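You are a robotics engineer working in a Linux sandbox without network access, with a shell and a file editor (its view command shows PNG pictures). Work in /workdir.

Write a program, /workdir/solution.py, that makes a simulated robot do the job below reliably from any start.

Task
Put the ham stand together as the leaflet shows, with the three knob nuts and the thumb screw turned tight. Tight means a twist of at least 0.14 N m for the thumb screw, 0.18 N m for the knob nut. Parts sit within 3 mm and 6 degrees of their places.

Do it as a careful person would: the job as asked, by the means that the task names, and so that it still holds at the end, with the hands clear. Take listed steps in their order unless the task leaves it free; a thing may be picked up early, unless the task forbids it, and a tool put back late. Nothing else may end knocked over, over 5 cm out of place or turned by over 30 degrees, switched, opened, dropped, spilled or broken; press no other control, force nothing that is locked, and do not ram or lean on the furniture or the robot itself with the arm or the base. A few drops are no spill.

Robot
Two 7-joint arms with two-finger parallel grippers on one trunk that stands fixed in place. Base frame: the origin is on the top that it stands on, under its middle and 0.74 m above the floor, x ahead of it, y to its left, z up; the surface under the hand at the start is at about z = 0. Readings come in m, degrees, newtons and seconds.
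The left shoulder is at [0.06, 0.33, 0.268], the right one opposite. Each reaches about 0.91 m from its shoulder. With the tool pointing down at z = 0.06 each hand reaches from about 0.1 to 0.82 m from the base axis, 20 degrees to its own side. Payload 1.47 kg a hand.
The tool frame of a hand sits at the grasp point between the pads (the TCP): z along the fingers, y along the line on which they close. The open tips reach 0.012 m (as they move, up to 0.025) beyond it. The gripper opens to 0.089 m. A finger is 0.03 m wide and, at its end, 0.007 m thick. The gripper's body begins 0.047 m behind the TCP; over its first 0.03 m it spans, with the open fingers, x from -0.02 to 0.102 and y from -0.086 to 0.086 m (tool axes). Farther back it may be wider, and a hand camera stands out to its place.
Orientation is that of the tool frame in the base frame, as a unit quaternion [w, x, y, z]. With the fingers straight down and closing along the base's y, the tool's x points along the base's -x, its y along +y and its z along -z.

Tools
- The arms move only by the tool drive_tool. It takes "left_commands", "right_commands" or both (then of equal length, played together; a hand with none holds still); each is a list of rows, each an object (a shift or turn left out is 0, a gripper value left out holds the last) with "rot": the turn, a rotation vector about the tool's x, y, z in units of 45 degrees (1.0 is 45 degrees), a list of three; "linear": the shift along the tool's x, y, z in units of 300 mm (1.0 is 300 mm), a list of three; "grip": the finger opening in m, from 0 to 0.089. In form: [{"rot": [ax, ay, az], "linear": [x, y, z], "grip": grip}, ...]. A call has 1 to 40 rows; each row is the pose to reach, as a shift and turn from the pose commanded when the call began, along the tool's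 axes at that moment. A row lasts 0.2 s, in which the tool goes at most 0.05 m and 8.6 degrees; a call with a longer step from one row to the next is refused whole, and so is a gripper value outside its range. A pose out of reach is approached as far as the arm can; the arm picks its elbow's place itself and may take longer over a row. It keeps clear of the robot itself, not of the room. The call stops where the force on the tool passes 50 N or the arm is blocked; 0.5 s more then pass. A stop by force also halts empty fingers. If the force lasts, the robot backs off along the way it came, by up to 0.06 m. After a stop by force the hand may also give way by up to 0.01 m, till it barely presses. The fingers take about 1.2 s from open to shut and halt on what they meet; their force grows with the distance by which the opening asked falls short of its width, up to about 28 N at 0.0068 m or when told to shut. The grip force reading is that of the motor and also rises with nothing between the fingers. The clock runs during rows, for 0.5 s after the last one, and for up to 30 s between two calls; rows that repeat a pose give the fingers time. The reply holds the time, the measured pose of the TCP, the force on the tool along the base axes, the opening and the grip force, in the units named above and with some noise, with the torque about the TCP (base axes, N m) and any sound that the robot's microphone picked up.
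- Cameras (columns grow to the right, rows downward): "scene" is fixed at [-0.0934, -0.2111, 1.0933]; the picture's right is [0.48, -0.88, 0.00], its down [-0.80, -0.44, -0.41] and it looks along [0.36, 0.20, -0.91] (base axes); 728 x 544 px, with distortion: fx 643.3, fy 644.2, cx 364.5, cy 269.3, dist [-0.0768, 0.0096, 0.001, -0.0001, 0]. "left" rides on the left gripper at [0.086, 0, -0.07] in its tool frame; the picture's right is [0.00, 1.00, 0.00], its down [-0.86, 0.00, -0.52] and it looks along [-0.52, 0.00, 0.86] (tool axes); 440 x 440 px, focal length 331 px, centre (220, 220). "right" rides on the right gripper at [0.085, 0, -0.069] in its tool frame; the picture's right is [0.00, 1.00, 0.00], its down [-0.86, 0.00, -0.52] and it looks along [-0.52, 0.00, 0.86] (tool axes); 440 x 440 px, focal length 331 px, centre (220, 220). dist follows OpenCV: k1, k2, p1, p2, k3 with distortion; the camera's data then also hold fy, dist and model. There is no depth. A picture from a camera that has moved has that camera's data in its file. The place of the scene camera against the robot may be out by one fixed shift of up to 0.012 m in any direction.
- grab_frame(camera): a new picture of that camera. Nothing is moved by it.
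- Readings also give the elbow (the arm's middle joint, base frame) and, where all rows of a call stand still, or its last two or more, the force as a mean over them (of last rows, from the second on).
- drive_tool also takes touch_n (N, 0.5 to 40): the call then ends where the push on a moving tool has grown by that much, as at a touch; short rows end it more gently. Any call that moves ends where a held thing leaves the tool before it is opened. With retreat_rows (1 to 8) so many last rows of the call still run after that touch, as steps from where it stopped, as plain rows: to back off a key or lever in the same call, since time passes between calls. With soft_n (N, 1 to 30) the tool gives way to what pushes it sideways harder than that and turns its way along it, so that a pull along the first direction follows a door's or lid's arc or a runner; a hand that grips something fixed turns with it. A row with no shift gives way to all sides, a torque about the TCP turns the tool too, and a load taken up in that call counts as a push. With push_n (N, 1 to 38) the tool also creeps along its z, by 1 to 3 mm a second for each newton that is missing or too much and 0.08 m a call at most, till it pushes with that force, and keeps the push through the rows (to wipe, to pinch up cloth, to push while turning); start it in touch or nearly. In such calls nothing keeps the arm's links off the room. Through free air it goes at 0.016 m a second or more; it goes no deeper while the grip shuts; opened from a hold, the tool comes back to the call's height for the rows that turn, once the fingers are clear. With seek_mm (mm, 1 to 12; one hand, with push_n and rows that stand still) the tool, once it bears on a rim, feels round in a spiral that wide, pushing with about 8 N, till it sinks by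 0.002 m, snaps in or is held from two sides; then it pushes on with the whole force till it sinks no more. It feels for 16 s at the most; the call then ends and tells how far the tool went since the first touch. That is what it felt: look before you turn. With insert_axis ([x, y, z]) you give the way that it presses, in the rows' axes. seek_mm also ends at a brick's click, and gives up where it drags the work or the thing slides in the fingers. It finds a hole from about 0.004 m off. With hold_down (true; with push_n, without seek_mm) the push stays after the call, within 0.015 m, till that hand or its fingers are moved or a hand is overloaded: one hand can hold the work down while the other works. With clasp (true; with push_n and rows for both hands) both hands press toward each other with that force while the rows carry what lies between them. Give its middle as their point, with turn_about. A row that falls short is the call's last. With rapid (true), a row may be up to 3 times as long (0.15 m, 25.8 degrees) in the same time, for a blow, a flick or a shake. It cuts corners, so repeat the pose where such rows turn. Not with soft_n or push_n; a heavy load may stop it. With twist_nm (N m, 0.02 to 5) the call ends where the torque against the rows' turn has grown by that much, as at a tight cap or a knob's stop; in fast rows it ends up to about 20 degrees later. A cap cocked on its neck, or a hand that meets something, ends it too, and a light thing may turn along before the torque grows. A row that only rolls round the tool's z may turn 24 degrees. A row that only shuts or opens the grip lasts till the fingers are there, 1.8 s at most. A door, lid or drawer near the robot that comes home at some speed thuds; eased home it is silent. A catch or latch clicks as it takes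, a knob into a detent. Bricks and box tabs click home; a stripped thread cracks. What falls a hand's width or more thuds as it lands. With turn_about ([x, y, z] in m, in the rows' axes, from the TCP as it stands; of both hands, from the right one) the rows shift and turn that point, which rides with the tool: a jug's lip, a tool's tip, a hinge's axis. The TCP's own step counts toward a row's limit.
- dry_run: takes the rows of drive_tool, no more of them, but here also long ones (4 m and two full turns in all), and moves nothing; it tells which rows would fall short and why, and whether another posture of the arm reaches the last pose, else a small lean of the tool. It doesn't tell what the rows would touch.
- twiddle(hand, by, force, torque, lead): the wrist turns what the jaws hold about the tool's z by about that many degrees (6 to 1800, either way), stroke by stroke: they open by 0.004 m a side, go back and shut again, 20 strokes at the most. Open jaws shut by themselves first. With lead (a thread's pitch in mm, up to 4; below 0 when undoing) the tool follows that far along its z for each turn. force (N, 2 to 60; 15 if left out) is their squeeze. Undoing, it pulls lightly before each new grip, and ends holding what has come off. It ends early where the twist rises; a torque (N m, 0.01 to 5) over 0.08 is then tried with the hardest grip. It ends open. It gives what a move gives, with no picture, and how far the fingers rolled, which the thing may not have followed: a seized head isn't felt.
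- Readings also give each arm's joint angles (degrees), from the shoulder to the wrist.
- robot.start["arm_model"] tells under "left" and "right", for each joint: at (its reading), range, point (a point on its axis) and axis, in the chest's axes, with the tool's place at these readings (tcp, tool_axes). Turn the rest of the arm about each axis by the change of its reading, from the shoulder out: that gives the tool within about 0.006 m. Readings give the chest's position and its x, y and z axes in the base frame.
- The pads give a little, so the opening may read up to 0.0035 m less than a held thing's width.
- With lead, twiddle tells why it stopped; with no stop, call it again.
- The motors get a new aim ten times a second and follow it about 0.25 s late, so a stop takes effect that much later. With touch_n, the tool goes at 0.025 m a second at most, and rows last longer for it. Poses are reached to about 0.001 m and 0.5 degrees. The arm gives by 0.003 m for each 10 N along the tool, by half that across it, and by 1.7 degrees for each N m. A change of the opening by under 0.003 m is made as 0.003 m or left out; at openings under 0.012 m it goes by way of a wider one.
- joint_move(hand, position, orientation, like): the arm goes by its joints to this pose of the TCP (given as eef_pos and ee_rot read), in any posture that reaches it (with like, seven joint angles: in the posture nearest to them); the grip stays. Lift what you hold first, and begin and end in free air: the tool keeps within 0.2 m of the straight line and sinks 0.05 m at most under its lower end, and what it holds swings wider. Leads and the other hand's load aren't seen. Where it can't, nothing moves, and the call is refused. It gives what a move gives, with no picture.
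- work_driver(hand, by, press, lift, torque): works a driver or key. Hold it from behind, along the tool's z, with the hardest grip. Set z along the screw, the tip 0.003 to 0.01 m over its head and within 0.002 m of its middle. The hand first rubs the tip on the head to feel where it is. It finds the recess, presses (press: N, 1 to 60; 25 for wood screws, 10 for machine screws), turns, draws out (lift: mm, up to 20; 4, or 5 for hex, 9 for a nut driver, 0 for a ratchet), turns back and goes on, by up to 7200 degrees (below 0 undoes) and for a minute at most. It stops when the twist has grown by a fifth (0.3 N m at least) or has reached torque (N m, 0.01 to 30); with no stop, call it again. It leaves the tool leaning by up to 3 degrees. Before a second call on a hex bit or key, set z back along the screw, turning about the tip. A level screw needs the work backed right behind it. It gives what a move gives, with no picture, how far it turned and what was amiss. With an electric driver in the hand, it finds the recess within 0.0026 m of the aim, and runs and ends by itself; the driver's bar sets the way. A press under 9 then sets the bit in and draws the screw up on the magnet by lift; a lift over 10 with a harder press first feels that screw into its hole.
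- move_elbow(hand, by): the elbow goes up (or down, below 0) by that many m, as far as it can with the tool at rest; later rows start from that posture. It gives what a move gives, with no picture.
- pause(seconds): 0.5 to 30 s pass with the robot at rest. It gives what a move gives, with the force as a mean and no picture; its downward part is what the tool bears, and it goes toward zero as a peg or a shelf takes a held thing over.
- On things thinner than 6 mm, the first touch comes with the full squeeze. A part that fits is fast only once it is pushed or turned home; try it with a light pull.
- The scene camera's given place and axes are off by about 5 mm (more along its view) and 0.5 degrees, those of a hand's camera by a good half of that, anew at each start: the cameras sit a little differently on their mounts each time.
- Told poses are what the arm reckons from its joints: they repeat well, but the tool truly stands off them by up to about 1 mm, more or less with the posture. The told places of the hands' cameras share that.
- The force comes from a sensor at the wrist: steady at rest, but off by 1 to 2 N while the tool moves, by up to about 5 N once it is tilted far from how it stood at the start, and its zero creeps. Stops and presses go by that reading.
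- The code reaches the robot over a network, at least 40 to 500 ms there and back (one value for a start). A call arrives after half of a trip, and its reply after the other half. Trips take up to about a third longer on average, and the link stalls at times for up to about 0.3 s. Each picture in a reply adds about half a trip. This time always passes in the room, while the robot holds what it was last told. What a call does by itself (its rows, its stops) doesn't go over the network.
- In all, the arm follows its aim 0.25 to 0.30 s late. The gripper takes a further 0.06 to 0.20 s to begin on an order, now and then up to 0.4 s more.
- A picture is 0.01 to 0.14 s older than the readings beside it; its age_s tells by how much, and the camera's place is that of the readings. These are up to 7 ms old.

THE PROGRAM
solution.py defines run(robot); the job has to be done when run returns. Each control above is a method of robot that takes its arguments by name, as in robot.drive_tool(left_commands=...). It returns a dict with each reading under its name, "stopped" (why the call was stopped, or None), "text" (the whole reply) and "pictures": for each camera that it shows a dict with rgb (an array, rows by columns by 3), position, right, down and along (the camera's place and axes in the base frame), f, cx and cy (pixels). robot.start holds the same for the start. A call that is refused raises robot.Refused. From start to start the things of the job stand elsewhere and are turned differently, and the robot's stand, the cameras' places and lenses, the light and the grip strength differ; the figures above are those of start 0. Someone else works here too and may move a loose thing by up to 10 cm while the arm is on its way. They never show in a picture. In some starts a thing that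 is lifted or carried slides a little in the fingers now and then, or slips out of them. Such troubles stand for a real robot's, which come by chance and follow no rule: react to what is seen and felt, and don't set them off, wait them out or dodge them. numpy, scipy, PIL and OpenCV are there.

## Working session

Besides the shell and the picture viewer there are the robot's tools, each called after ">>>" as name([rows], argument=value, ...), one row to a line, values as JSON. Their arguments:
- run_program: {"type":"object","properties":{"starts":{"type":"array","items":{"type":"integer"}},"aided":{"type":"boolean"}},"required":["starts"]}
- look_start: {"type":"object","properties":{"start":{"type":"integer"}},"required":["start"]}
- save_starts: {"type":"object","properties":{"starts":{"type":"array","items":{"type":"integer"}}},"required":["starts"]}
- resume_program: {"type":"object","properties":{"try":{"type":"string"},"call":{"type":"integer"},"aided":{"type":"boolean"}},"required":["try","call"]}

Start 0 reads:
time_s: 0.0
left_eef_pos: [0.3678, 0.1331, 0.316]
left_ee_rot: [-0.001, 0.0, 1.0, 0.0]
left_contact_force: [0.0, 0.0, 0.0]
left_torque: [0.0, 0.0, 0.0]
left_width: 0.0889
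left_gripper_force: 0.1
left_joint angles: [54.1, -23.4, -17.6, 124.2, -7.0, 78.3, -140.8]
left_elbow: [0.0319, 0.3961, 0.557]
right_eef_pos: [0.4309, -0.169, 0.2902]
right_ee_rot: [0.001, 0.001, 1.0, 0.0]
right_contact_force: [0.0, 0.0, 0.0]
right_torque: [0.0, 0.0, 0.0]
right_width: 0.0889
right_gripper_force: 0.0
right_joint angles: [85.5, -25.7, -51.9, 120.9, -20.6, 76.4, -138.4]
right_elbow: [0.093, -0.4312, 0.546]
chest position: [-0.0, -0.0, 0.2681]
chest axes: [[1.0, -0.0002, 0.0], [0.0002, 1.0, 0.0], [0.0, 0.0, 1.0]]
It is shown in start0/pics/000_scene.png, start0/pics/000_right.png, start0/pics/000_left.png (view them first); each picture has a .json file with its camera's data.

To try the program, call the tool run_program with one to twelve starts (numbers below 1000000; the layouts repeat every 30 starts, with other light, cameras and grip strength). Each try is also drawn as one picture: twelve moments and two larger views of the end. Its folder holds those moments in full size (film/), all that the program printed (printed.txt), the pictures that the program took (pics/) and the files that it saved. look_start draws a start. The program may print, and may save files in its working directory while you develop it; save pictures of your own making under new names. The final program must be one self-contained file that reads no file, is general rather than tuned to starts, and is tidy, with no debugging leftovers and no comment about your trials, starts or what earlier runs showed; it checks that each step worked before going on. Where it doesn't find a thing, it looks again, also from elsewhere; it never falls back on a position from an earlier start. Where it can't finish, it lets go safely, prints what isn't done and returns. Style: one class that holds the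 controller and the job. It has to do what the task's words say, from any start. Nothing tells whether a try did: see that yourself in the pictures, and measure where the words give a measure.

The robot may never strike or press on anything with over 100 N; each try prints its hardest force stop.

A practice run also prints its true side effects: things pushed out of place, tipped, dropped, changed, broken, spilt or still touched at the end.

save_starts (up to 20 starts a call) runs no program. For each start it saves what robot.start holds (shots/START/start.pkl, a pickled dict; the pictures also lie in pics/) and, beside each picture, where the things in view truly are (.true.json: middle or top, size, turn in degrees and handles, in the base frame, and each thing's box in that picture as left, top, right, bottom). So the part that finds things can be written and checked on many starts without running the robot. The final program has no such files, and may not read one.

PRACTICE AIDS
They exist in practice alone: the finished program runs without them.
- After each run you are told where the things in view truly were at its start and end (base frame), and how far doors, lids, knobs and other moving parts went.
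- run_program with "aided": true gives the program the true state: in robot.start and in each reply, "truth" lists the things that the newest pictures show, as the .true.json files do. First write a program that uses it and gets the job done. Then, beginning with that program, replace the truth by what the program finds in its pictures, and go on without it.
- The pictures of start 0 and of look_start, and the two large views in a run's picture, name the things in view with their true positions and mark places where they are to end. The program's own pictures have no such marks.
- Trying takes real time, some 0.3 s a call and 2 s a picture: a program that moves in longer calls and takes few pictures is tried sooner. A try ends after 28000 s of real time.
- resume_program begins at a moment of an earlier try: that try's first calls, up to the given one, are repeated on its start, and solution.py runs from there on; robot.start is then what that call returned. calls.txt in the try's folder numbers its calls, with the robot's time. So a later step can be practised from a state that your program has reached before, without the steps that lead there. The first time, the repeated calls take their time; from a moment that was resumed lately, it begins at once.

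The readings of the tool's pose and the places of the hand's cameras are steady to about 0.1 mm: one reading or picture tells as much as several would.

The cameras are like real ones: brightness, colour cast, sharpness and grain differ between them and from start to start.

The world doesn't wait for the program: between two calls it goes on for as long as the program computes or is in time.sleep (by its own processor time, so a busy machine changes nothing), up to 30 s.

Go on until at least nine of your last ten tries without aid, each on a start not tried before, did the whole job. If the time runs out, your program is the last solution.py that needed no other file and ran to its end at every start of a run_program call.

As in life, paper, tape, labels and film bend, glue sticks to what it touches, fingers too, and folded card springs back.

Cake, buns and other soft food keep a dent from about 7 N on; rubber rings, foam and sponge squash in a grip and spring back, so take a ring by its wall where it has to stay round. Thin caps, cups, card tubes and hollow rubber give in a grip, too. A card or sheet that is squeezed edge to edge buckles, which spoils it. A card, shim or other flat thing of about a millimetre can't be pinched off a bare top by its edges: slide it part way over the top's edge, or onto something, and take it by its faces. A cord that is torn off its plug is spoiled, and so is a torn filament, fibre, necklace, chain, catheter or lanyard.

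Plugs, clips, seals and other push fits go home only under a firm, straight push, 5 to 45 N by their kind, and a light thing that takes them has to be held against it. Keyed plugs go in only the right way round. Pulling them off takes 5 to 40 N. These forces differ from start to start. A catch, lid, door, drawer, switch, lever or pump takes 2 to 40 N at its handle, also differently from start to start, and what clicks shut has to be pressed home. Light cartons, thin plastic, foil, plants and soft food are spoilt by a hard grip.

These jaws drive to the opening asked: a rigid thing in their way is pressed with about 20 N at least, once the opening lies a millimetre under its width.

```bash
cd /workdir; ls -laR . | head -50; for f in start0/pics/*.json; do echo $f; cat $f; echo; done; nproc; free -g; python3 -c "import cv2, scipy, numpy; print(cv2.__version__, scipy.__version__, numpy.__version__)"; pip list 2>/dev/null
```

```text
.:
total 16
drwxr-xr-x  4 agent agent 4096 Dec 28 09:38 .
drwxr-xr-x 22 root  root  4096 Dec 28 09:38 ..
drwxr-xr-x  2 agent agent 4096 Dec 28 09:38 pics
drwxr-xr-x  3 agent agent 4096 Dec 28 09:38 start0

./pics:
total 8
drwxr-xr-x 2 agent agent 4096 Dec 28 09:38 .
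drwxr-xr-x 4 agent agent 4096 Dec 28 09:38 ..

./start0:
total 12
drwxr-xr-x 3 agent agent 4096 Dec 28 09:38 .
drwxr-xr-x 4 agent agent 4096 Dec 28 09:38 ..
drwxr-xr-x 2 agent agent 4096 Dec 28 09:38 pics

./start0/pics:
total 1096
drwxr-xr-x 2 agent agent   4096 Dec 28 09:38 .
drwxr-xr-x 3 agent agent   4096 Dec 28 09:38 ..
-rw-r--r-- 1 agent agent    193 Jan  1  1970 000_left.json
-rw-r--r-- 1 agent agent 239850 Jan  1  1970 000_left.png
-rw-r--r-- 1 agent agent    198 Jan  1  1970 000_right.json
-rw-r--r-- 1 agent agent 273167 Jan  1  1970 000_right.png
-rw-r--r-- 1 agent agent    277 Jan  1  1970 000_scene.json
-rw-r--r-- 1 agent agent 585367 Jan  1  1970 000_scene.png
start0/pics/000_left.json
{"position": [0.2824, 0.1333, 0.3856], "right": [-0.0, 1.0, -0.0012], "down": [0.8564, 0.0007, 0.5163], "along": [0.5163, -0.001, -0.8564], "f": 331.1, "cx": 220.0, "cy": 220.0, "age_s": 0.026}
start0/pics/000_right.json
{"position": [0.3449, -0.1685, 0.3587], "right": [0.0006, 1.0, -0.0006], "down": [0.8547, -0.0001, 0.5191], "along": [0.5191, -0.0008, -0.8547], "f": 331.1, "cx": 220.0, "cy": 220.0, "age_s": 0.039}
start0/pics/000_scene.json
{"position": [-0.0934, -0.2111, 1.0933], "right": [0.4817, -0.8763, 0.0], "down": [-0.7994, -0.4395, -0.4096], "along": [0.359, 0.1973, -0.9123], "f": 643.3, "cx": 364.5, "cy": 269.3, "fy": 644.2, "dist": [-0.0768, 0.0096, 0.001, -0.0001, 0], "model": "radial", "age_s": 0.065}
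2
               total        used        free      shared  buff/cache   available
Mem:               3           0           3           0           0           3
Swap:              0           0           0
4.12.0 1.16.1 2.3.5
```

View /workdir/start0/pics/000_scene.png

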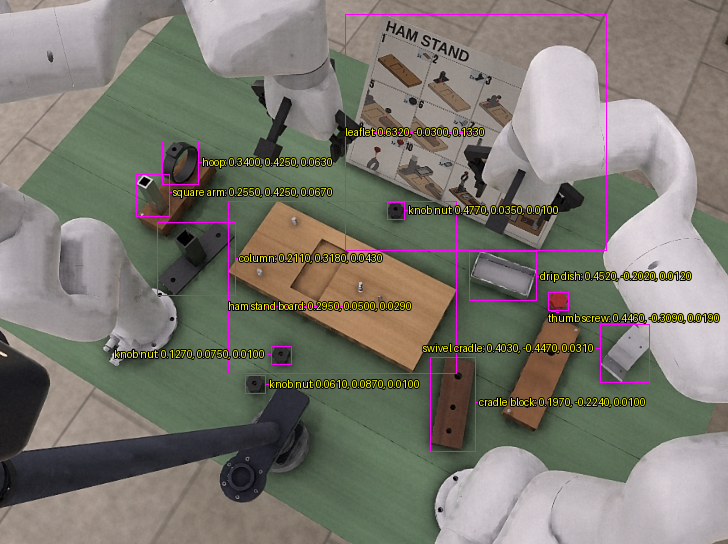

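View /workdir/start0/pics/000_right.png

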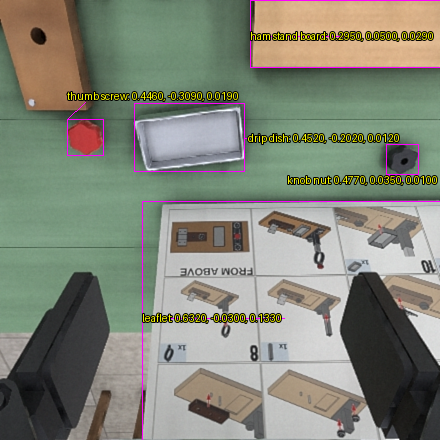

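View /workdir/start0/pics/000_left.png

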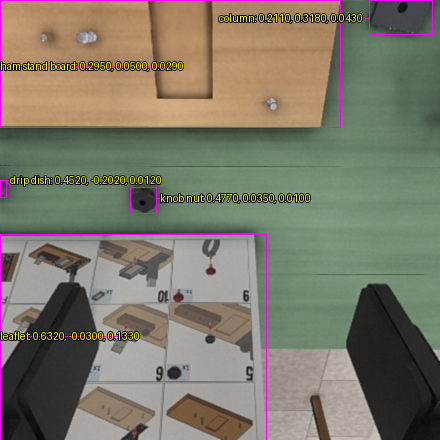

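>>> save_starts(starts=[0,1,2,3,4,5,6,7,8,9,10,11,12,13,14,15,16,17,18,19])

```text
shots/0: start.pkl, pics/000_scene.true.json, pics/000_right.true.json, pics/000_left.true.json
shots/1: start.pkl, pics/000_scene.true.json, pics/000_right.true.json, pics/000_left.true.json
shots/2: start.pkl, pics/000_scene.true.json, pics/000_right.true.json, pics/000_left.true.json
shots/3: start.pkl, pics/000_scene.true.json, pics/000_right.true.json, pics/000_left.true.json
shots/4: start.pkl, pics/000_scene.true.json, pics/000_right.true.json, pics/000_left.true.json
shots/5: start.pkl, pics/000_scene.true.json, pics/000_right.true.json, pics/000_left.true.json
shots/6: start.pkl, pics/000_scene.true.json, pics/000_right.true.json, pics/000_left.true.json
shots/7: start.pkl, pics/000_scene.true.json, pics/000_right.true.json, pics/000_left.true.json
shots/8: start.pkl, pics/000_scene.true.json, pics/000_right.true.json, pics/000_left.true.json
shots/9: start.pkl, pics/000_scene.true.json, pics/000_right.true.json, pics/000_left.true.json
shots/10: start.pkl, pics/000_scene.true.json, pics/000_right.true.json, pics/000_left.true.json
shots/11: start.pkl, pics/000_scene.true.json, pics/000_right.true.json, pics/000_left.true.json
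shots/12: start.pkl, pics/000_scene.true.json, pics/000_right.true.json, pics/000_left.true.json
shots/13: start.pkl, pics/000_scene.true.json, pics/000_right.true.json, pics/000_left.true.json
shots/14: start.pkl, pics/000_scene.true.json, pics/000_right.true.json, pics/000_left.true.json
shots/15: start.pkl, pics/000_scene.true.json, pics/000_right.true.json, pics/000_left.true.json
shots/16: start.pkl, pics/000_scene.true.json, pics/000_right.true.json, pics/000_left.true.json
shots/17: start.pkl, pics/000_scene.true.json, pics/000_right.true.json, pics/000_left.true.json
shots/18: start.pkl, pics/000_scene.true.json, pics/000_right.true.json, pics/000_left.true.json
shots/19: start.pkl, pics/000_scene.true.json, pics/000_right.true.json, pics/000_left.true.json
```

```bash
cd /workdir; ls -R shots/0; cat shots/0/pics/000_scene.true.json; echo; python3 -c "
import pickle
d=pickle.load(open('shots/0/start.pkl','rb'))
for k,v in d.items():
    if k=='pictures':
        for c,p in v.items(): print(c,{a:(b if a!='rgb' else b.shape) for a,b in p.items()})
    else: print(k,repr(v))
"
```

```text
shots/0:
pics
start.pkl

shots/0/pics:
000_left.json
000_left.png
000_left.true.json
000_right.json
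000_right.png
000_right.true.json
000_scene.json
000_scene.png
000_scene.true.json
{"time_s": 0.0, "things": [{"name": "ham stand board", "centre": [0.295, 0.05, 0.029], "size": [0.38, 0.17, 0.058], "yaw": -90.0, "tilt": 0, "foot_top_z": [0.0, 0.058], "box": [228, 201, 456, 373]}, {"name": "column", "centre": [0.211, 0.318, 0.043], "size": [0.05, 0.156, 0.085], "yaw": -100.0, "tilt": 0, "foot_top_z": [0.0, 0.085], "box": [157, 222, 235, 295]}, {"name": "square arm", "centre": [0.255, 0.425, 0.067], "size": [0.022, 0.022, 0.125], "yaw": -90.0, "tilt": 0, "foot_top_z": [0.004, 0.129], "box": [136, 174, 169, 216]}, {"name": "hoop", "centre": [0.34, 0.425, 0.063], "size": [0.022, 0.078, 0.114], "yaw": -90.0, "tilt": 0, "foot_top_z": [0.006, 0.12], "box": [162, 141, 198, 184]}, {"name": "cradle block", "centre": [0.197, -0.224, 0.01], "size": [0.15, 0.05, 0.02], "yaw": 17.0, "tilt": 0, "foot_top_z": [0.0, 0.02], "box": [430, 357, 475, 451]}, {"name": "swivel cradle", "centre": [0.403, -0.447, 0.031], "size": [0.044, 0.1, 0.061], "yaw": -106.0, "tilt": 0, "foot_top_z": [0.0, 0.061], "box": [600, 324, 649, 382]}, {"name": "drip dish", "centre": [0.452, -0.202, 0.012], "size": [0.056, 0.11, 0.024], "yaw": 7.0, "tilt": 0, "foot_top_z": [0.0, 0.024], "box": [469, 251, 536, 300]}, {"name": "knob nut", "centre": [0.061, 0.087, 0.01], "size": [0.031, 0.031, 0.019], "yaw": 35.0, "tilt": 0, "foot_top_z": [0.0, 0.019], "box": [245, 375, 265, 393]}, {"name": "knob nut", "centre": [0.127, 0.075, 0.01], "size": [0.031, 0.031, 0.019], "yaw": -21.0, "tilt": 0, "foot_top_z": [0.0, 0.019], "box": [271, 346, 291, 364]}, {"name": "knob nut", "centre": [0.477, 0.035, 0.01], "size": [0.031, 0.031, 0.019], "yaw": -87.0, "tilt": 0, "foot_top_z": [0.0, 0.019], "box": [387, 202, 404, 219]}, {"name": "thumb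 screw", "centre": [0.446, -0.309, 0.019], "size": [0.033, 0.033, 0.038], "yaw": -32.0, "tilt": 0, "foot_top_z": [0.0, 0.038], "box": [548, 292, 568, 310]}, {"name": "leaflet", "centre": [0.632, -0.03, 0.133], "size": [0.42, 0.193, 0.265], "yaw": -89.0, "tilt": 0, "foot_top_z": [0.0, 0.265], "box": [345, 14, 606, 250]}]}
stopped None
text 'time_s: 0.0\nleft_eef_pos: [0.3678, 0.1331, 0.316]\nleft_ee_rot: [-0.001, 0.0, 1.0, 0.0]\nleft_contact_force: [0.0, 0.0, 0.0]\nleft_torque: [0.0, 0.0, 0.0]\nleft_width: 0.0889\nleft_gripper_force: 0.1\nleft_joint angles: [54.1, -23.4, -17.6, 124.2, -7.0, 78.3, -140.8]\nleft_elbow: [0.0319, 0.3961, 0.557]\nright_eef_pos: [0.4309, -0.169, 0.2902]\nright_ee_rot: [0.001, 0.001, 1.0, 0.0]\nright_contact_force: [0.0, 0.0, 0.0]\nright_torque: [0.0, 0.0, 0.0]\nright_width: 0.0889\nright_gripper_force: 0.0\nright_joint angles: [85.5, -25.7, -51.9, 120.9, -20.6, 76.4, -138.4]\nright_elbow: [0.093, -0.4312, 0.546]\nchest position: [-0.0, -0.0, 0.2681]\nchest axes: [[1.0, -0.0002, 0.0], [0.0002, 1.0, 0.0], [0.0, 0.0, 1.0]]'
time_s 0.0
left_eef_pos [0.3678, 0.1331, 0.316]
left_ee_rot [-0.001, 0.0, 1.0, 0.0]
left_contact_force [0.0, 0.0, 0.0]
left_torque [0.0, 0.0, 0.0]
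left_width 0.0889
left_gripper_force 0.1
left_joint angles [54.1, -23.4, -17.6, 124.2, -7.0, 78.3, -140.8]
left_elbow [0.0319, 0.3961, 0.557]
right_eef_pos [0.4309, -0.169, 0.2902]
right_ee_rot [0.001, 0.001, 1.0, 0.0]
right_contact_force [0.0, 0.0, 0.0]
right_torque [0.0, 0.0, 0.0]
right_width 0.0889
right_gripper_force 0.0
right_joint angles [85.5, -25.7, -51.9, 120.9, -20.6, 76.4, -138.4]
right_elbow [0.093, -0.4312, 0.546]
chest position [-0.0, -0.0, 0.2681]
chest axes [[1.0, -0.0002, 0.0], [0.0002, 1.0, 0.0], [0.0, 0.0, 1.0]]
scene {'position': array([-0.0934, -0.2111,  1.0933]), 'right': array([ 0.4817, -0.8763,  0.    ]), 'down': array([-0.7994, -0.4395, -0.4096]), 'along': array([ 0.359 ,  0.1973, -0.9123]), 'f': 643.3, 'cx': 364.5, 'cy': 269.3, 'fy': 644.2, 'dist': array([-0.0768,  0.0096,  0.001 , -0.0001,  0.    ]), 'model': 'radial', 'age_s': 0.065, 'rgb': (544, 728, 3)}
right {'position': array([ 0.3449, -0.1685,  0.3587]), 'right': array([ 6.e-04,  1.e+00, -6.e-04]), 'down': array([ 8.547e-01, -1.000e-04,  5.191e-01]), 'along': array([ 5.191e-01, -8.000e-04, -8.547e-01]), 'f': 331.1, 'cx': 220.0, 'cy': 220.0, 'age_s': 0.039, 'rgb': (440, 440, 3)}
left {'position': array([0.2824, 0.1333, 0.3856]), 'right': array([-0.    ,  1.    , -0.0012]), 'down': array([8.564e-01, 7.000e-04, 5.163e-01]), 'along': array([ 0.5163, -0.001 , -0.8564]), 'f': 331.1, 'cx': 220.0, 'cy': 220.0, 'age_s': 0.026, 'rgb': (440, 440, 3)}
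arm_model {'left': {'at': [54.05, -23.38, -17.58, 124.18, -6.97, 78.32, -140.77], 'range': [[-175.0, 175.0], [-116.0, 118.0], [-175.0, 175.0], [-3.0, 181.0], [-175.0, 175.0], [-95.0, 178.0], [-175.0, 175.0]], 'point': [[0.06, 0.33, 0.0], [0.06, 0.33, 0.0], [-0.0083, 0.4241, 0.269], [0.0315, 0.3962, 0.2888], [0.3093, 0.1814, 0.2947], [0.3093, 0.1814, 0.2947], [0.368, 0.1333, 0.1977]], 'axis': [[0.0, 0.0, -1.0], [0.8095, 0.5871, 0.0], [0.233, -0.3212, -0.9179], [0.609, 0.7841, -0.1198], [-0.7581, 0.6198, 0.2027], [0.6328, 0.7743, -0.0011], [0.001, 0.0006, 1.0]], 'slides': [False, False, False, False, False, False, False], 'tcp': [0.3679, 0.1332, 0.0479], 'tool_axes': [[-1.0, 0.0005, 0.001], [0.0005, 1.0, -0.0006], [-0.001, -0.0006, -1.0]]}, 'right': {'at': [85.5, -25.69, -51.91, 120.89, -20.63, 76.42, -138.42], 'range': [[-175.0, 175.0], [-116.0, 118.0], [-175.0, 175.0], [-3.0, 181.0], [-175.0, 175.0], [-95.0, 178.0], [-175.0, 175.0]], 'point': [[0.06, -0.33, 0.0], [0.06, -0.33, 0.0], [0.05, -0.4566, 0.2641], [0.0935, -0.4308, 0.2781], [0.3736, -0.2192, 0.2688], [0.3736, -0.2192, 0.2688], [0.4308, -0.1688, 0.172]], 'axis': [[0.0, 0.0, 1.0], [-0.9969, 0.0785, 0.0], [-0.034, -0.4322, 0.9011], [-0.5593, 0.7555, 0.3412], [0.7283, 0.6444, -0.2331], [-0.6629, 0.7487, -0.0015], [0.0022, 0.0, -1.0]], 'slides': [False, False, False, False, False, False, False], 'tcp': [0.4311, -0.1689, 0.0222], 'tool_axes': [[-1.0, 0.001, -0.0022], [0.001, 1.0, 0.0], [0.0022, 0.0, -1.0]]}}
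```

>>> save_starts(starts=[20,21,22,23,24,25,26,27,28,29])

```text
shots/20: start.pkl, pics/000_scene.true.json, pics/000_right.true.json, pics/000_left.true.json
shots/21: start.pkl, pics/000_scene.true.json, pics/000_right.true.json, pics/000_left.true.json
shots/22: start.pkl, pics/000_scene.true.json, pics/000_right.true.json, pics/000_left.true.json
shots/23: start.pkl, pics/000_scene.true.json, pics/000_right.true.json, pics/000_left.true.json
shots/24: start.pkl, pics/000_scene.true.json, pics/000_right.true.json, pics/000_left.true.json
shots/25: start.pkl, pics/000_scene.true.json, pics/000_right.true.json, pics/000_left.true.json
shots/26: start.pkl, pics/000_scene.true.json, pics/000_right.true.json, pics/000_left.true.json
shots/27: start.pkl, pics/000_scene.true.json, pics/000_right.true.json, pics/000_left.true.json
shots/28: start.pkl, pics/000_scene.true.json, pics/000_right.true.json, pics/000_left.true.json
shots/29: start.pkl, pics/000_scene.true.json, pics/000_right.true.json, pics/000_left.true.json
```

```bash
cd /workdir; mkdir -p tmp dev; cat > dev/sheet.py <<'E'
import sys, cv2, numpy as np
def sheet(files, out, cols=3, scale=1.0, crop=None):
    ims=[]
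    for f in files:
        im=cv2.imread(f)
        if crop: im=im[crop[1]:crop[3],crop[0]:crop[2]]
        im=cv2.resize(im,None,fx=scale,fy=scale,interpolation=cv2.INTER_CUBIC if scale>1 else cv2.INTER_AREA)
        cv2.putText(im,f[-28:],(3,12),0,0.4,(0,255,255),1)
        ims.append(im)
    h=max(i.shape[0] for i in ims); w=max(i.shape[1] for i in ims)
    rows=(len(ims)+cols-1)//cols
    S=np.zeros((rows*h,cols*w,3),np.uint8)
    for k,i in enumerate(ims):
        S[k//cols*h:k//cols*h+i.shape[0],k%cols*w:k%cols*w+i.shape[1]]=i
    cv2.imwrite(out,S)
if __name__=='__main__':
    sheet(sys.argv[4:],sys.argv[1],int(sys.argv[2]),float(sys.argv[3]))
E
python3 dev/sheet.py tmp/a.png 3 0.9 shots/{0,1,2,3,4,5,6,7,8}/pics/000_scene.png
python3 - <<'E'
import json
for s in range(30):
    d=json.load(open(f'/workdir/shots/{s}/pics/000_scene.true.json'))
    print(s,' | '.join(f"{t['name'][:3]+t['name'][-2:]} {t['centre'][0]:.2f},{t['centre'][1]:.2f},{t['yaw']:.0f}" for t in d['things']))
E
```

```text
0 hamrd 0.29,0.05,-90 | colmn 0.21,0.32,-100 | squrm 0.26,0.42,-90 | hooop 0.34,0.42,-90 | crack 0.20,-0.22,17 | swile 0.40,-0.45,-106 | drish 0.45,-0.20,7 | knout 0.06,0.09,35 | knout 0.13,0.07,-21 | knout 0.48,0.04,-87 | thuew 0.45,-0.31,-32 | leaet 0.63,-0.03,-89
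1 hamrd 0.24,-0.27,-88 | colmn 0.41,-0.02,-2 | hooop 0.29,0.07,-90 | crack 0.11,-0.58,23 | swile 0.06,-0.77,163 | drish 0.47,-0.64,98 | knout 0.00,-0.09,-44 | knout 0.38,-0.17,-147 | knout 0.43,-0.38,152 | thuew 0.36,-0.78,-99 | leaet 0.60,-0.25,-90
2 hamrd 0.29,0.06,-88 | colmn 0.51,0.34,90 | squrm 0.26,0.42,-90 | hooop 0.34,0.42,-90 | crack 0.28,-0.21,1 | swile 0.48,-0.35,-25 | drish 0.45,-0.12,154 | knout 0.43,0.41,38 | knout 0.44,0.23,121 | thuew 0.16,-0.20,-138 | leaet 0.64,-0.02,-88
3 hamrd 0.31,0.07,-91 | colmn 0.29,0.54,-100 | squrm 0.26,0.42,-90 | hooop 0.34,0.42,-90 | crack 0.22,-0.21,-24 | swile 0.26,-0.41,-53 | drish 0.58,-0.28,134 | knout 0.31,0.33,-121 | knout 0.45,-0.07,-79 | thuew 0.38,-0.40,-41 | leaet 0.61,0.03,-93
4 hamrd 0.29,0.10,-90 | colmn 0.44,0.36,105 | squrm 0.26,0.47,-90 | hooop 0.34,0.47,-90 | crack 0.31,-0.17,35 | drish 0.45,-0.19,7 | knout 0.44,0.17,88 | knout 0.41,0.08,-92 | thuew 0.42,-0.35,58 | leaet 0.66,0.09,-93
5 hamrd 0.28,0.22,-87 | colmn 0.07,0.58,-74 | squrm 0.20,0.57,-90 | hooop 0.29,0.57,-90 | crack 0.04,-0.16,-106 | swile 0.34,-0.24,60 | drish 0.48,-0.15,139 | knout 0.44,0.05,71 | knout 0.37,0.45,-76 | knout 0.45,0.22,78 | thuew 0.10,-0.04,75 | leaet 0.61,0.15,-91
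6 hamrd 0.26,0.28,-91 | colmn 0.44,0.48,-1 | squrm 0.26,0.62,-90 | hooop 0.34,0.62,-90 | crack 0.41,-0.03,-28 | swile 0.06,0.13,-29 | drish 0.12,-0.10,155 | knout 0.41,0.34,-25 | knout 0.40,0.17,-29 | knout 0.40,0.10,69 | thuew 0.23,-0.05,-178 | leaet 0.64,0.30,-89
7 hamrd 0.28,0.16,-90 | colmn 0.10,0.48,25 | squrm 0.26,0.53,-90 | hooop 0.34,0.53,-90 | crack 0.47,0.04,-106 | drish 0.12,-0.05,-26 | knout 0.47,0.26,-179 | knout 0.44,0.32,-90 | thuew 0.19,-0.20,-91 | leaet 0.65,0.10,-89
8 hamrd 0.29,0.05,-90 | colmn 0.38,0.30,-99 | squrm 0.26,0.42,-90 | hooop 0.34,0.42,-90 | crack 0.13,-0.22,-2 | swile 0.40,-0.41,158 | drish 0.45,-0.25,99 | knout 0.47,0.07,-5 | knout 0.26,0.33,-59 | knout 0.42,-0.08,-35 | thuew 0.23,-0.38,59 | leaet 0.63,0.16,-93
9 hamrd 0.28,0.17,-90 | colmn 0.47,0.44,129 | squrm 0.26,0.53,-90 | hooop 0.34,0.53,-90 | crack 0.21,-0.16,179 | swile 0.44,-0.25,113 | drish 0.46,-0.08,161 | knout 0.13,0.15,79 | knout 0.45,0.17,-171 | knout 0.44,0.06,162 | thuew 0.10,-0.04,-78 | leaet 0.65,0.10,-87
10 hamrd 0.29,0.05,-90 | colmn 0.51,0.31,-121 | squrm 0.26,0.42,-90 | hooop 0.34,0.42,-90 | crack 0.12,-0.17,-91 | swile 0.35,-0.34,-90 | drish 0.38,-0.21,-2 | knout 0.48,-0.04,-61 | knout 0.47,0.15,75 | knout 0.48,-0.27,-66 | thuew 0.21,-0.44,-140 | leaet 0.66,-0.01,-90
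11 hamrd 0.21,0.08,-95 | colmn 0.43,0.27,137 | squrm 0.26,0.42,-90 | hooop 0.34,0.42,-90 | crack 0.30,-0.20,-176 | swile 0.20,-0.27,136 | drish 0.49,-0.26,167 | knout 0.41,0.07,-108 | knout 0.53,0.41,13 | knout 0.47,-0.08,71 | thuew 0.33,-0.45,50 | leaet 0.64,0.07,-91
12 hamrd 0.28,0.15,-90 | colmn 0.30,0.44,-93 | squrm 0.26,0.53,-90 | hooop 0.34,0.53,-90 | crack 0.18,-0.15,-9 | swile 0.45,-0.24,122 | drish 0.42,0.14,1 | knout 0.46,0.24,-38 | knout 0.36,-0.12,-51 | knout 0.49,0.09,60 | leaet 0.64,0.27,-95
13 hamrd 0.29,0.15,-90 | colmn 0.16,0.54,-21 | squrm 0.26,0.53,-90 | hooop 0.34,0.53,-90 | crack 0.31,-0.12,-164 | swile 0.42,-0.33,77 | drish 0.45,-0.08,16 | knout 0.17,0.17,-158 | knout 0.48,0.04,4 | knout 0.45,0.29,67 | thuew 0.14,-0.01,79 | leaet 0.64,0.19,-85
14 hamrd 0.26,-0.09,0 | colmn 0.27,0.44,110 | squrm 0.26,0.33,-90 | hooop 0.34,0.33,-90 | crack 0.30,-0.28,11 | swile 0.44,-0.43,167 | drish 0.43,-0.28,1 | knout 0.44,0.21,-48 | knout 0.21,0.14,-87 | knout 0.38,0.10,13 | thuew 0.26,-0.38,-19 | leaet 0.62,-0.08,-85
15 hamrd 0.29,0.19,-85 | colmn 0.07,0.49,6 | squrm 0.26,0.53,-90 | hooop 0.34,0.53,-90 | crack 0.27,-0.10,6 | swile 0.20,-0.21,-135 | drish 0.49,-0.15,107 | knout 0.43,0.19,-102 | knout 0.46,0.31,-71 | knout 0.49,0.17,3 | thuew 0.47,-0.33,31 | leaet 0.65,0.15,-90
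16 hamrd 0.33,-0.27,-83 | colmn 0.38,0.01,134 | squrm 0.26,0.12,-90 | hooop 0.34,0.12,-90 | crack 0.12,-0.59,-105 | swile 0.22,-0.77,141 | drish 0.56,-0.42,-66 | knout 0.26,0.05,56 | knout 0.23,-0.01,-49 | knout 0.16,-0.13,-15 | thuew 0.35,-0.74,126 | leaet 0.63,-0.14,-93
17 hamrd 0.29,-0.05,-90 | colmn 0.39,0.23,133 | squrm 0.26,0.33,-90 | hooop 0.34,0.33,-90 | crack 0.24,-0.33,-141 | swile 0.36,-0.49,-168 | drish 0.44,-0.27,-174 | knout 0.14,0.17,-52 | knout 0.14,-0.07,-8 | knout 0.61,-0.27,89 | thuew 0.29,-0.57,-7 | leaet 0.59,0.06,-92
18 hamrd 0.28,0.19,-83 | colmn 0.21,0.47,-73 | squrm 0.20,0.57,-90 | hooop 0.29,0.57,-90 | crack 0.21,-0.07,-169 | swile 0.03,-0.14,120 | drish 0.38,-0.09,-116 | knout 0.34,0.45,-78 | knout 0.44,0.24,19 | knout 0.09,0.19,-9 | thuew 0.02,0.10,-25 | leaet 0.60,0.17,-86
19 hamrd 0.33,-0.04,-89 | colmn 0.33,0.20,99 | squrm 0.26,0.33,-90 | hooop 0.34,0.33,-90 | crack 0.15,-0.51,-165 | swile 0.33,-0.33,30 | drish 0.46,-0.30,96 | knout 0.21,-0.22,-97 | knout 0.47,0.15,-176 | thuew 0.12,-0.21,71 | leaet 0.64,-0.02,-90
20 hamrd 0.31,0.16,-89 | colmn 0.29,0.44,83 | squrm 0.26,0.53,-90 | hooop 0.34,0.53,-90 | crack 0.28,-0.13,11 | swile 0.45,-0.25,-64 | drish 0.56,-0.10,-62 | knout 0.46,0.24,133 | knout 0.43,0.46,-15 | knout 0.13,0.13,-18 | thuew 0.10,-0.03,23 | leaet 0.64,0.20,-90
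21 hamrd 0.29,0.05,-90 | colmn 0.26,0.33,-104 | squrm 0.26,0.42,-90 | hooop 0.34,0.42,-90 | crack 0.33,-0.19,-3 | swile 0.33,-0.47,-105 | drish 0.60,-0.23,-139 | knout 0.37,0.54,-147 | knout 0.15,0.07,-134 | knout 0.42,0.10,89 | thuew 0.10,-0.11,7 | leaet 0.58,0.12,-100
22 hamrd 0.25,0.06,82 | colmn 0.33,0.33,-93 | squrm 0.26,0.42,-90 | hooop 0.34,0.42,-90 | crack 0.58,-0.22,-18 | swile 0.30,-0.21,112 | drish 0.46,0.07,150 | knout 0.40,0.24,-86 | knout 0.47,-0.03,62 | knout 0.48,0.24,-115 | thuew 0.10,-0.13,0 | leaet 0.65,0.10,-88
23 hamrd 0.25,-0.09,-97 | colmn 0.07,0.20,-101 | squrm 0.20,0.28,-90 | hooop 0.29,0.28,-90 | crack 0.21,-0.37,-150 | drish 0.40,-0.40,88 | knout 0.45,0.10,21 | knout 0.40,0.16,59 | knout 0.10,-0.06,-40 | thuew 0.45,-0.23,43 | leaet 0.61,-0.13,-89
24 hamrd 0.29,0.05,-90 | colmn 0.26,0.33,-119 | squrm 0.26,0.42,-90 | hooop 0.34,0.42,-90 | crack 0.24,-0.23,172 | swile 0.35,-0.40,-149 | drish 0.50,-0.28,115 | knout 0.29,0.49,-45 | knout 0.45,0.21,-52 | knout 0.15,0.01,147 | thuew 0.43,-0.16,-104 | leaet 0.64,0.03,-93
25 hamrd 0.26,0.27,-81 | colmn 0.17,0.54,96 | squrm 0.26,0.62,-90 | hooop 0.34,0.62,-90 | crack 0.21,-0.03,-10 | swile 0.29,-0.19,18 | drish 0.52,-0.10,174 | knout 0.43,0.43,16 | knout 0.43,0.10,41 | knout 0.47,0.17,-142 | leaet 0.64,0.27,-92
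26 hamrd 0.24,0.20,77 | colmn 0.41,0.65,109 | squrm 0.26,0.53,-90 | hooop 0.34,0.53,-90 | crack 0.21,-0.10,-2 | swile 0.34,-0.30,48 | drish 0.49,-0.18,174 | knout 0.46,0.29,-151 | knout 0.45,0.08,-97 | knout 0.35,-0.08,120 | thuew 0.17,-0.27,156 | leaet 0.65,0.15,-92
27 hamrd 0.24,0.20,-90 | colmn 0.42,0.46,97 | squrm 0.20,0.57,-90 | hooop 0.29,0.57,-90 | crack 0.20,-0.10,-13 | swile 0.28,-0.26,18 | drish 0.43,0.08,-179 | knout 0.08,0.24,-95 | knout 0.46,0.20,159 | knout 0.33,-0.06,-90 | thuew 0.08,-0.21,-14 | leaet 0.60,0.17,-88
28 hamrd 0.42,0.05,89 | colmn 0.61,-0.21,-146 | squrm 0.45,-0.33,90 | hooop 0.36,-0.33,90 | crack 0.62,0.28,47 | swile 0.49,0.54,64 | drish 0.42,0.32,-128 | knout 0.41,-0.21,-126 | knout 0.18,0.30,40 | knout 0.56,-0.05,81 | thuew 0.23,0.39,34 | leaet 0.18,-0.02,91
29 hamrd 0.22,0.08,-96 | colmn 0.21,0.37,-74 | squrm 0.20,0.47,-90 | hooop 0.29,0.47,-90 | crack 0.17,-0.20,-176 | swile 0.30,-0.39,81 | drish 0.41,-0.15,145 | knout 0.39,0.30,-75 | knout 0.40,0.40,137 | knout 0.42,0.01,4 | thuew 0.02,-0.21,-24 | leaet 0.61,0.09,-92
```

View /workdir/tmp/a.png

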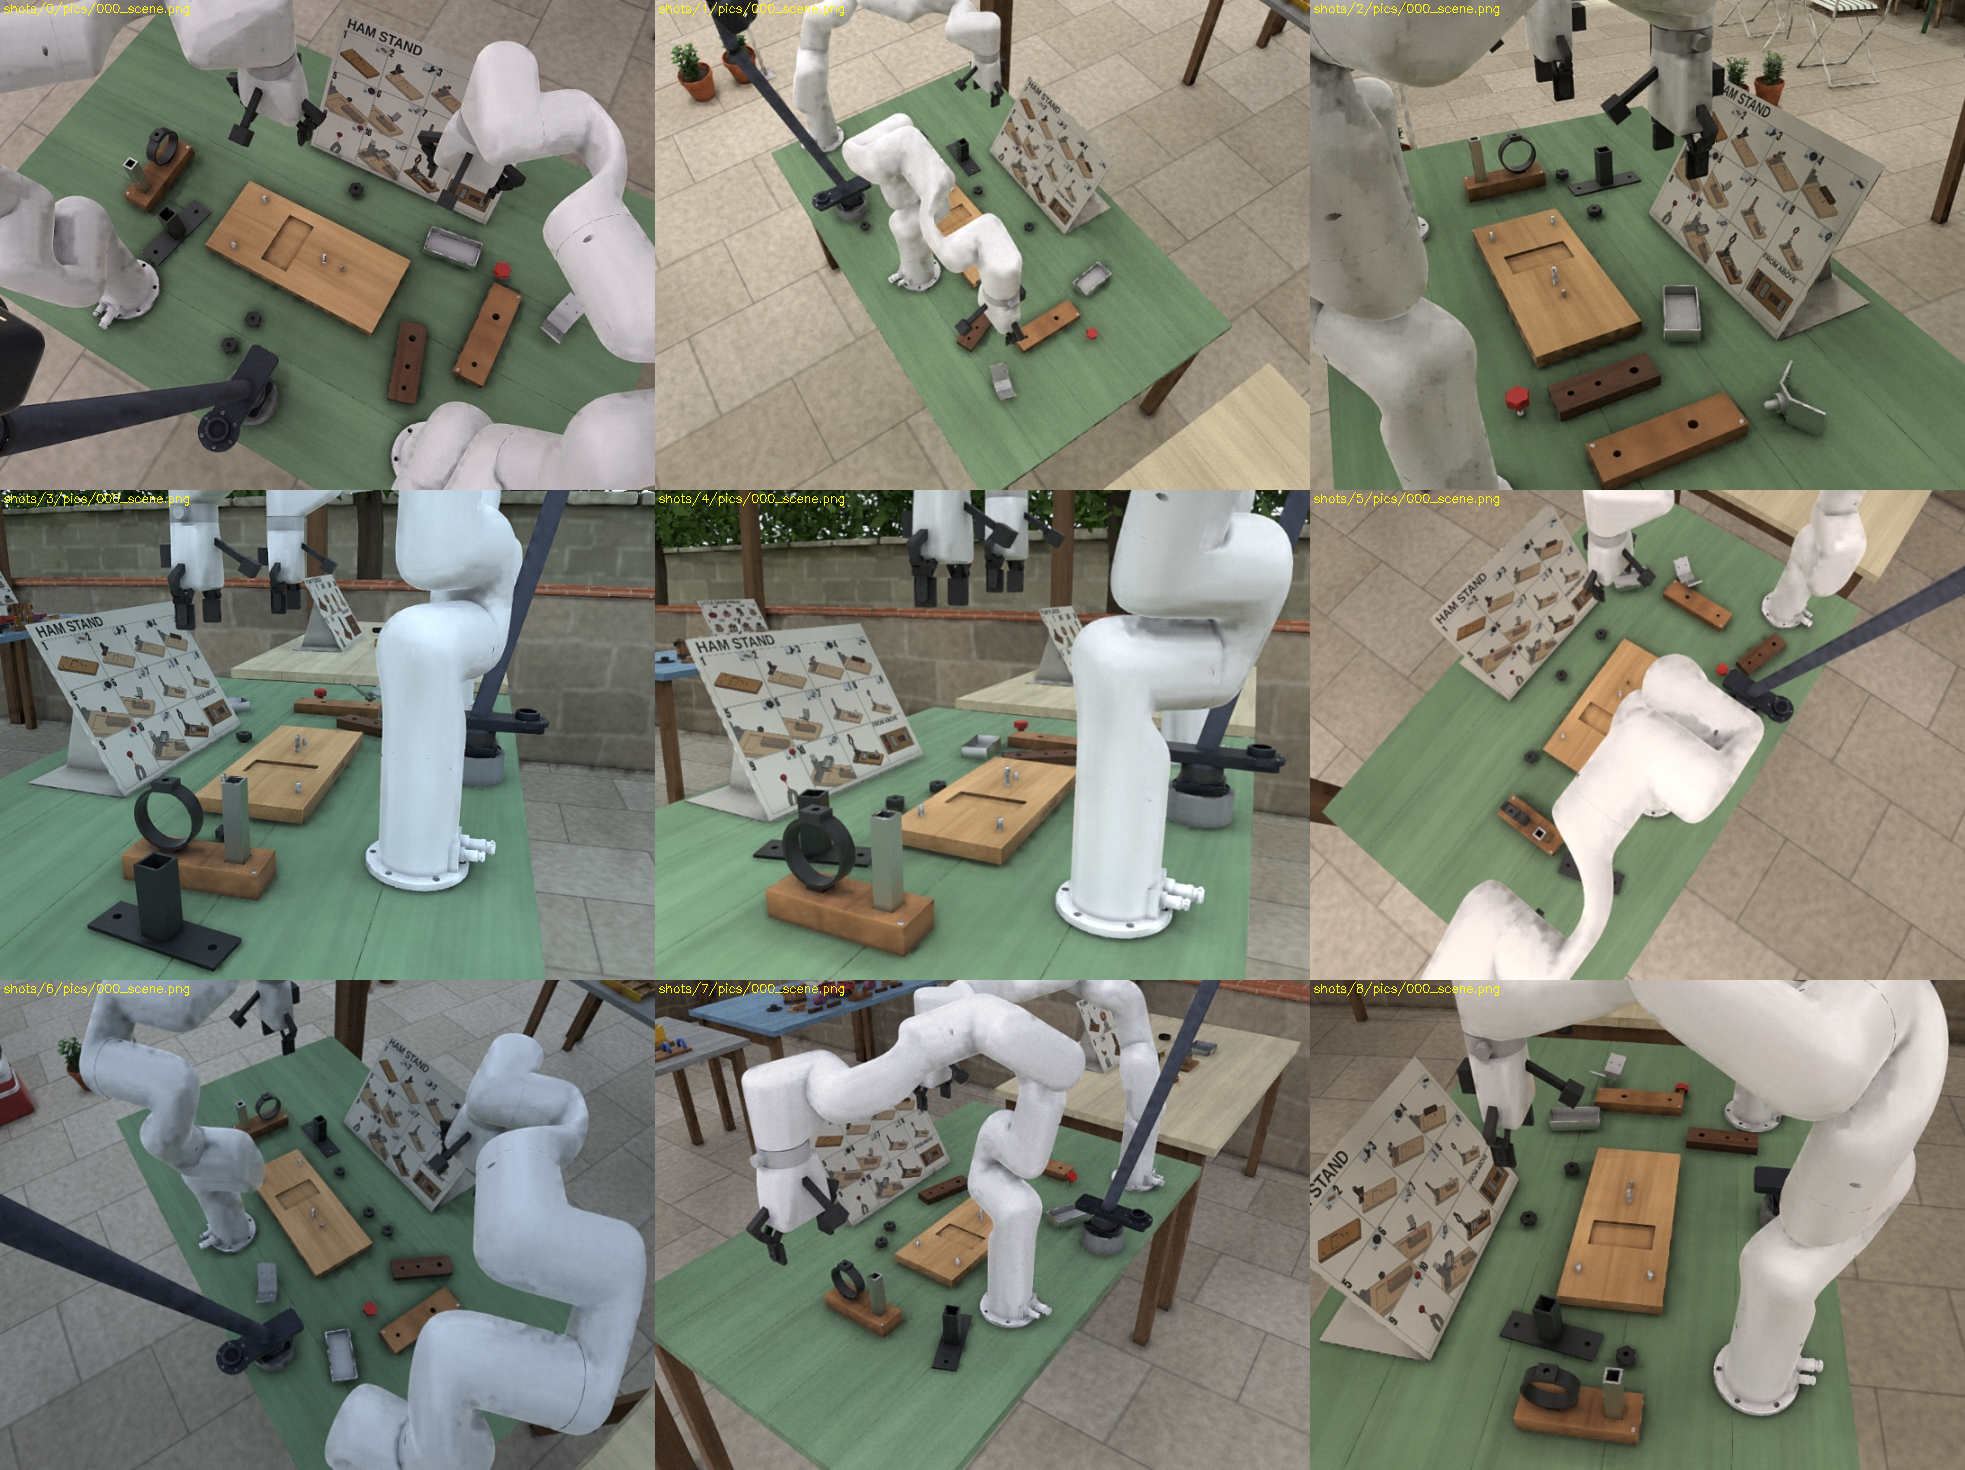

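```bash
cd /workdir; python3 dev/sheet.py tmp/a.png 3 0.9 shots/{9,10,11,12,13,14,15,16,17}/pics/000_scene.png; python3 dev/sheet.py tmp/b.png 3 0.9 shots/{18,19,20,21,22,23,24,25,26,27,28,29}/pics/000_scene.png
python3 - <<'E'
import json,pickle
for s in range(30):
    d=json.load(open(f'/workdir/shots/{s}/pics/000_scene.true.json'))
    p=pickle.load(open(f'/workdir/shots/{s}/start.pkl','rb'))
    print(s,p['left_eef_pos'],p['right_eef_pos'],p['left_ee_rot'],p['chest position'],p['arm_model']['left']['point'][0],[ (t['name'][:5],t['tilt'],t['size'],t['foot_top_z']) for t in d['things'] if t['name'] in('swivel cradle','thumb screw')])
E
```

```text
0 [0.3678, 0.1331, 0.316] [0.4309, -0.169, 0.2902] [-0.001, 0.0, 1.0, 0.0] [-0.0, -0.0, 0.2681] [0.06, 0.33, 0.0] [('swive', 0, [0.044, 0.1, 0.061], [0.0, 0.061]), ('thumb', 0, [0.033, 0.033, 0.038], [0.0, 0.038])]
1 [0.5023, -0.0263, 0.2594] [0.0682, -0.7303, 0.3358] [0.0, 0.0, 1.0, 0.0] [-0.0001, -0.0, 0.268] [0.06, 0.33, 0.0] [('swive', 0, [0.044, 0.1, 0.061], [0.0, 0.061]), ('thumb', 0, [0.033, 0.033, 0.038], [0.0, 0.038])]
2 [0.3587, 0.1559, 0.3149] [0.4509, -0.1032, 0.279] [0.001, 0.001, 1.0, 0.001] [-0.0001, -0.0, 0.2677] [0.06, 0.33, 0.0] [('swive', 90, [0.044, 0.1, 0.061], [0.0, 0.044]), ('thumb', 0, [0.033, 0.033, 0.038], [0.0, 0.038])]
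3 [0.4546, 0.0865, 0.2614] [0.4064, -0.2218, 0.257] [0.0, 0.0, 1.0, 0.0] [-0.0001, -0.0001, 0.2681] [0.06, 0.33, 0.0] [('swive', 0, [0.044, 0.1, 0.061], [0.0, 0.061]), ('thumb', 0, [0.033, 0.033, 0.038], [0.0, 0.038])]
4 [0.3556, 0.1641, 0.3262] [0.3741, -0.1156, 0.3431] [0.0, 0.0, 1.0, 0.0] [-0.0, -0.0, 0.2679] [0.06, 0.33, 0.0] [('thumb', 0, [0.033, 0.033, 0.038], [0.0, 0.038])]
5 [0.0687, 0.7305, 0.3477] [0.3881, 0.0474, 0.2869] [0.001, 0.0, 1.0, 0.0] [-0.0, -0.0, 0.2681] [0.06, 0.33, 0.0] [('swive', 0, [0.044, 0.1, 0.061], [0.0, 0.061]), ('thumb', 0, [0.033, 0.033, 0.038], [0.0, 0.038])]
6 [0.3525, 0.5289, 0.355] [0.4629, 0.0014, 0.3209] [0.001, 0.001, 1.0, 0.0] [-0.0001, 0.0001, 0.2678] [0.06, 0.33, 0.0] [('swive', 0, [0.044, 0.1, 0.061], [0.0, 0.061]), ('thumb', 0, [0.033, 0.033, 0.038], [0.0, 0.038])]
7 [0.2199, 0.6974, 0.3343] [0.5077, 0.0154, 0.2627] [0.0, 0.0, 1.0, 0.0] [-0.0, 0.0001, 0.268] [0.06, 0.33, 0.0] [('thumb', 0, [0.033, 0.033, 0.038], [0.0, 0.038])]
8 [0.441, 0.1386, 0.2577] [0.4258, -0.1807, 0.2933] [-0.001, 0.001, 1.0, 0.0] [-0.0, -0.0001, 0.268] [0.06, 0.33, 0.0] [('swive', 0, [0.044, 0.1, 0.061], [0.0, 0.061]), ('thumb', 62, [0.033, 0.033, 0.038], [-0.015, 0.039])]
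9 [0.4396, 0.4663, 0.2782] [0.4627, -0.013, 0.2697] [0.0, -0.001, 1.0, 0.0] [0.0001, -0.0, 0.2678] [0.06, 0.33, 0.0] [('swive', 0, [0.044, 0.1, 0.061], [0.0, 0.061]), ('thumb', 0, [0.033, 0.033, 0.038], [0.0, 0.038])]
10 [0.4473, 0.1195, 0.2594] [0.395, -0.2408, 0.2893] [0.0, 0.0, 1.0, 0.0] [0.0001, 0.0, 0.2679] [0.06, 0.33, 0.0] [('swive', 0, [0.044, 0.1, 0.061], [0.006, 0.067]), ('thumb', 0, [0.033, 0.033, 0.038], [0.0, 0.038])]
11 [0.4266, 0.1794, 0.2996] [0.3657, -0.1392, 0.3429] [0.0, 0.0, 1.0, 0.0] [-0.0001, -0.0002, 0.268] [0.06, 0.33, 0.0] [('swive', 90, [0.044, 0.1, 0.061], [0.0, 0.044]), ('thumb', 0, [0.033, 0.033, 0.038], [0.0, 0.038])]
12 [0.427, 0.3456, 0.2559] [0.3845, -0.0744, 0.3492] [0.001, 0.0, 1.0, -0.002] [-0.0001, 0.0001, 0.268] [0.06, 0.33, 0.0] [('swive', 0, [0.044, 0.1, 0.061], [0.0, 0.061])]
13 [0.1521, 0.7196, 0.2587] [0.4543, -0.088, 0.2567] [0.0, -0.001, 1.0, 0.0] [-0.0, 0.0, 0.2679] [0.06, 0.33, 0.0] [('swive', 0, [0.044, 0.1, 0.061], [0.0, 0.061]), ('thumb', 0, [0.033, 0.033, 0.038], [0.0, 0.038])]
14 [0.4633, 0.0061, 0.3319] [0.3807, -0.3743, 0.3093] [0.0, 0.0, 1.0, 0.0] [0.0001, 0.0, 0.268] [0.06, 0.33, 0.0] [('swive', 0, [0.044, 0.1, 0.061], [0.0, 0.061]), ('thumb', 0, [0.033, 0.033, 0.038], [0.0, 0.038])]
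15 [0.3743, 0.2714, 0.3199] [0.4618, -0.0372, 0.257] [-0.002, -0.001, 1.0, 0.0] [0.0, 0.0, 0.2681] [0.06, 0.33, 0.0] [('swive', 0, [0.044, 0.1, 0.061], [0.0, 0.061]), ('thumb', 0, [0.033, 0.033, 0.038], [0.0, 0.038])]
16 [0.46, -0.0486, 0.2247] [0.0693, -0.7305, 0.2803] [0.0, 0.0, 1.0, 0.0] [-0.0001, -0.0, 0.268] [0.06, 0.33, 0.0] [('swive', 0, [0.044, 0.1, 0.061], [0.0, 0.061]), ('thumb', 0, [0.033, 0.033, 0.038], [0.0, 0.038])]
17 [0.4595, -0.0522, 0.2249] [0.3836, -0.5138, 0.2905] [0.0, 0.0, 1.0, 0.0] [-0.0001, -0.0001, 0.268] [0.06, 0.33, 0.0] [('swive', 0, [0.044, 0.1, 0.061], [0.0, 0.061]), ('thumb', 0, [0.033, 0.033, 0.038], [0.0, 0.038])]
18 [0.068, 0.731, 0.2858] [0.3855, 0.0682, 0.3421] [0.001, -0.001, 1.0, 0.001] [-0.0, 0.0, 0.2679] [0.06, 0.33, 0.0] [('swive', 0, [0.044, 0.1, 0.061], [0.0, 0.061]), ('thumb', 0, [0.033, 0.033, 0.038], [0.0, 0.038])]
19 [0.3887, -0.0445, 0.2892] [0.3718, -0.5181, 0.3088] [0.0, 0.001, 1.0, 0.0] [0.0001, -0.0001, 0.268] [0.06, 0.33, 0.0] [('swive', 0, [0.044, 0.1, 0.061], [0.0, 0.061]), ('thumb', 0, [0.033, 0.033, 0.038], [0.0, 0.038])]
20 [0.3715, 0.5008, 0.3385] [0.5072, 0.0297, 0.2717] [0.0, 0.0, 1.0, 0.0] [0.0001, -0.0001, 0.268] [0.06, 0.33, 0.0] [('swive', 0, [0.044, 0.1, 0.061], [0.0, 0.061]), ('thumb', 0, [0.033, 0.033, 0.038], [0.0, 0.038])]
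21 [0.3697, 0.1289, 0.3303] [0.3703, -0.1298, 0.3402] [0.0, 0.0, 1.0, 0.0] [-0.0, 0.0001, 0.268] [0.06, 0.33, 0.0] [('swive', 0, [0.044, 0.1, 0.061], [0.0, 0.061]), ('thumb', 0, [0.033, 0.033, 0.038], [0.0, 0.038])]
22 [0.3559, 0.1639, 0.328] [0.4343, -0.16, 0.2586] [0.001, 0.0, 1.0, 0.0] [-0.0, -0.0001, 0.268] [0.06, 0.33, 0.0] [('swive', 0, [0.044, 0.1, 0.061], [0.0, 0.061]), ('thumb', 0, [0.033, 0.033, 0.038], [0.0, 0.038])]
23 [0.3878, 0.0542, 0.3419] [0.4606, -0.4825, 0.2898] [0.0, 0.001, 1.0, -0.001] [-0.0, -0.0001, 0.268] [0.06, 0.33, 0.0] [('thumb', 0, [0.033, 0.033, 0.038], [0.0, 0.038])]
24 [0.3544, 0.1665, 0.3409] [0.3646, -0.1434, 0.346] [0.0, 0.001, 1.0, 0.0] [0.0001, 0.0, 0.2681] [0.06, 0.33, 0.0] [('swive', 51, [0.044, 0.1, 0.061], [-0.037, 0.079]), ('thumb', 0, [0.033, 0.033, 0.038], [0.0, 0.038])]
25 [0.0844, 0.7301, 0.3364] [0.4571, 0.0734, 0.2609] [0.0, -0.001, 1.0, 0.001] [0.0001, 0.0, 0.268] [0.06, 0.33, 0.0] [('swive', 0, [0.044, 0.1, 0.061], [0.0, 0.061])]
26 [0.1799, 0.7118, 0.2594] [0.3857, -0.067, 0.3368] [0.001, -0.002, 1.0, -0.001] [0.0, -0.0001, 0.268] [0.06, 0.33, 0.0] [('swive', 0, [0.044, 0.1, 0.061], [0.0, 0.061]), ('thumb', 0, [0.033, 0.033, 0.038], [0.0, 0.038])]
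27 [0.3388, 0.4803, 0.345] [0.5049, -0.0151, 0.2831] [0.0, 0.001, 1.0, 0.0] [0.0001, 0.0, 0.2679] [0.06, 0.33, 0.0] [('swive', 0, [0.044, 0.1, 0.061], [0.0, 0.061]), ('thumb', 0, [0.033, 0.033, 0.038], [0.0, 0.038])]
28 [0.4277, 0.3717, 0.2589] [0.3906, -0.029, 0.3196] [-0.001, -0.001, 1.0, 0.0] [0.0001, -0.0003, 0.2681] [0.06, 0.33, 0.0] [('swive', 0, [0.044, 0.1, 0.061], [0.0, 0.061]), ('thumb', 0, [0.033, 0.033, 0.038], [0.0, 0.038])]
29 [0.3862, 0.2543, 0.2865] [0.3903, -0.0352, 0.3113] [0.001, 0.0, 1.0, -0.001] [0.0001, -0.0001, 0.268] [0.06, 0.33, 0.0] [('swive', 0, [0.044, 0.1, 0.061], [0.0, 0.061]), ('thumb', 0, [0.033, 0.033, 0.038], [0.0, 0.038])]
```

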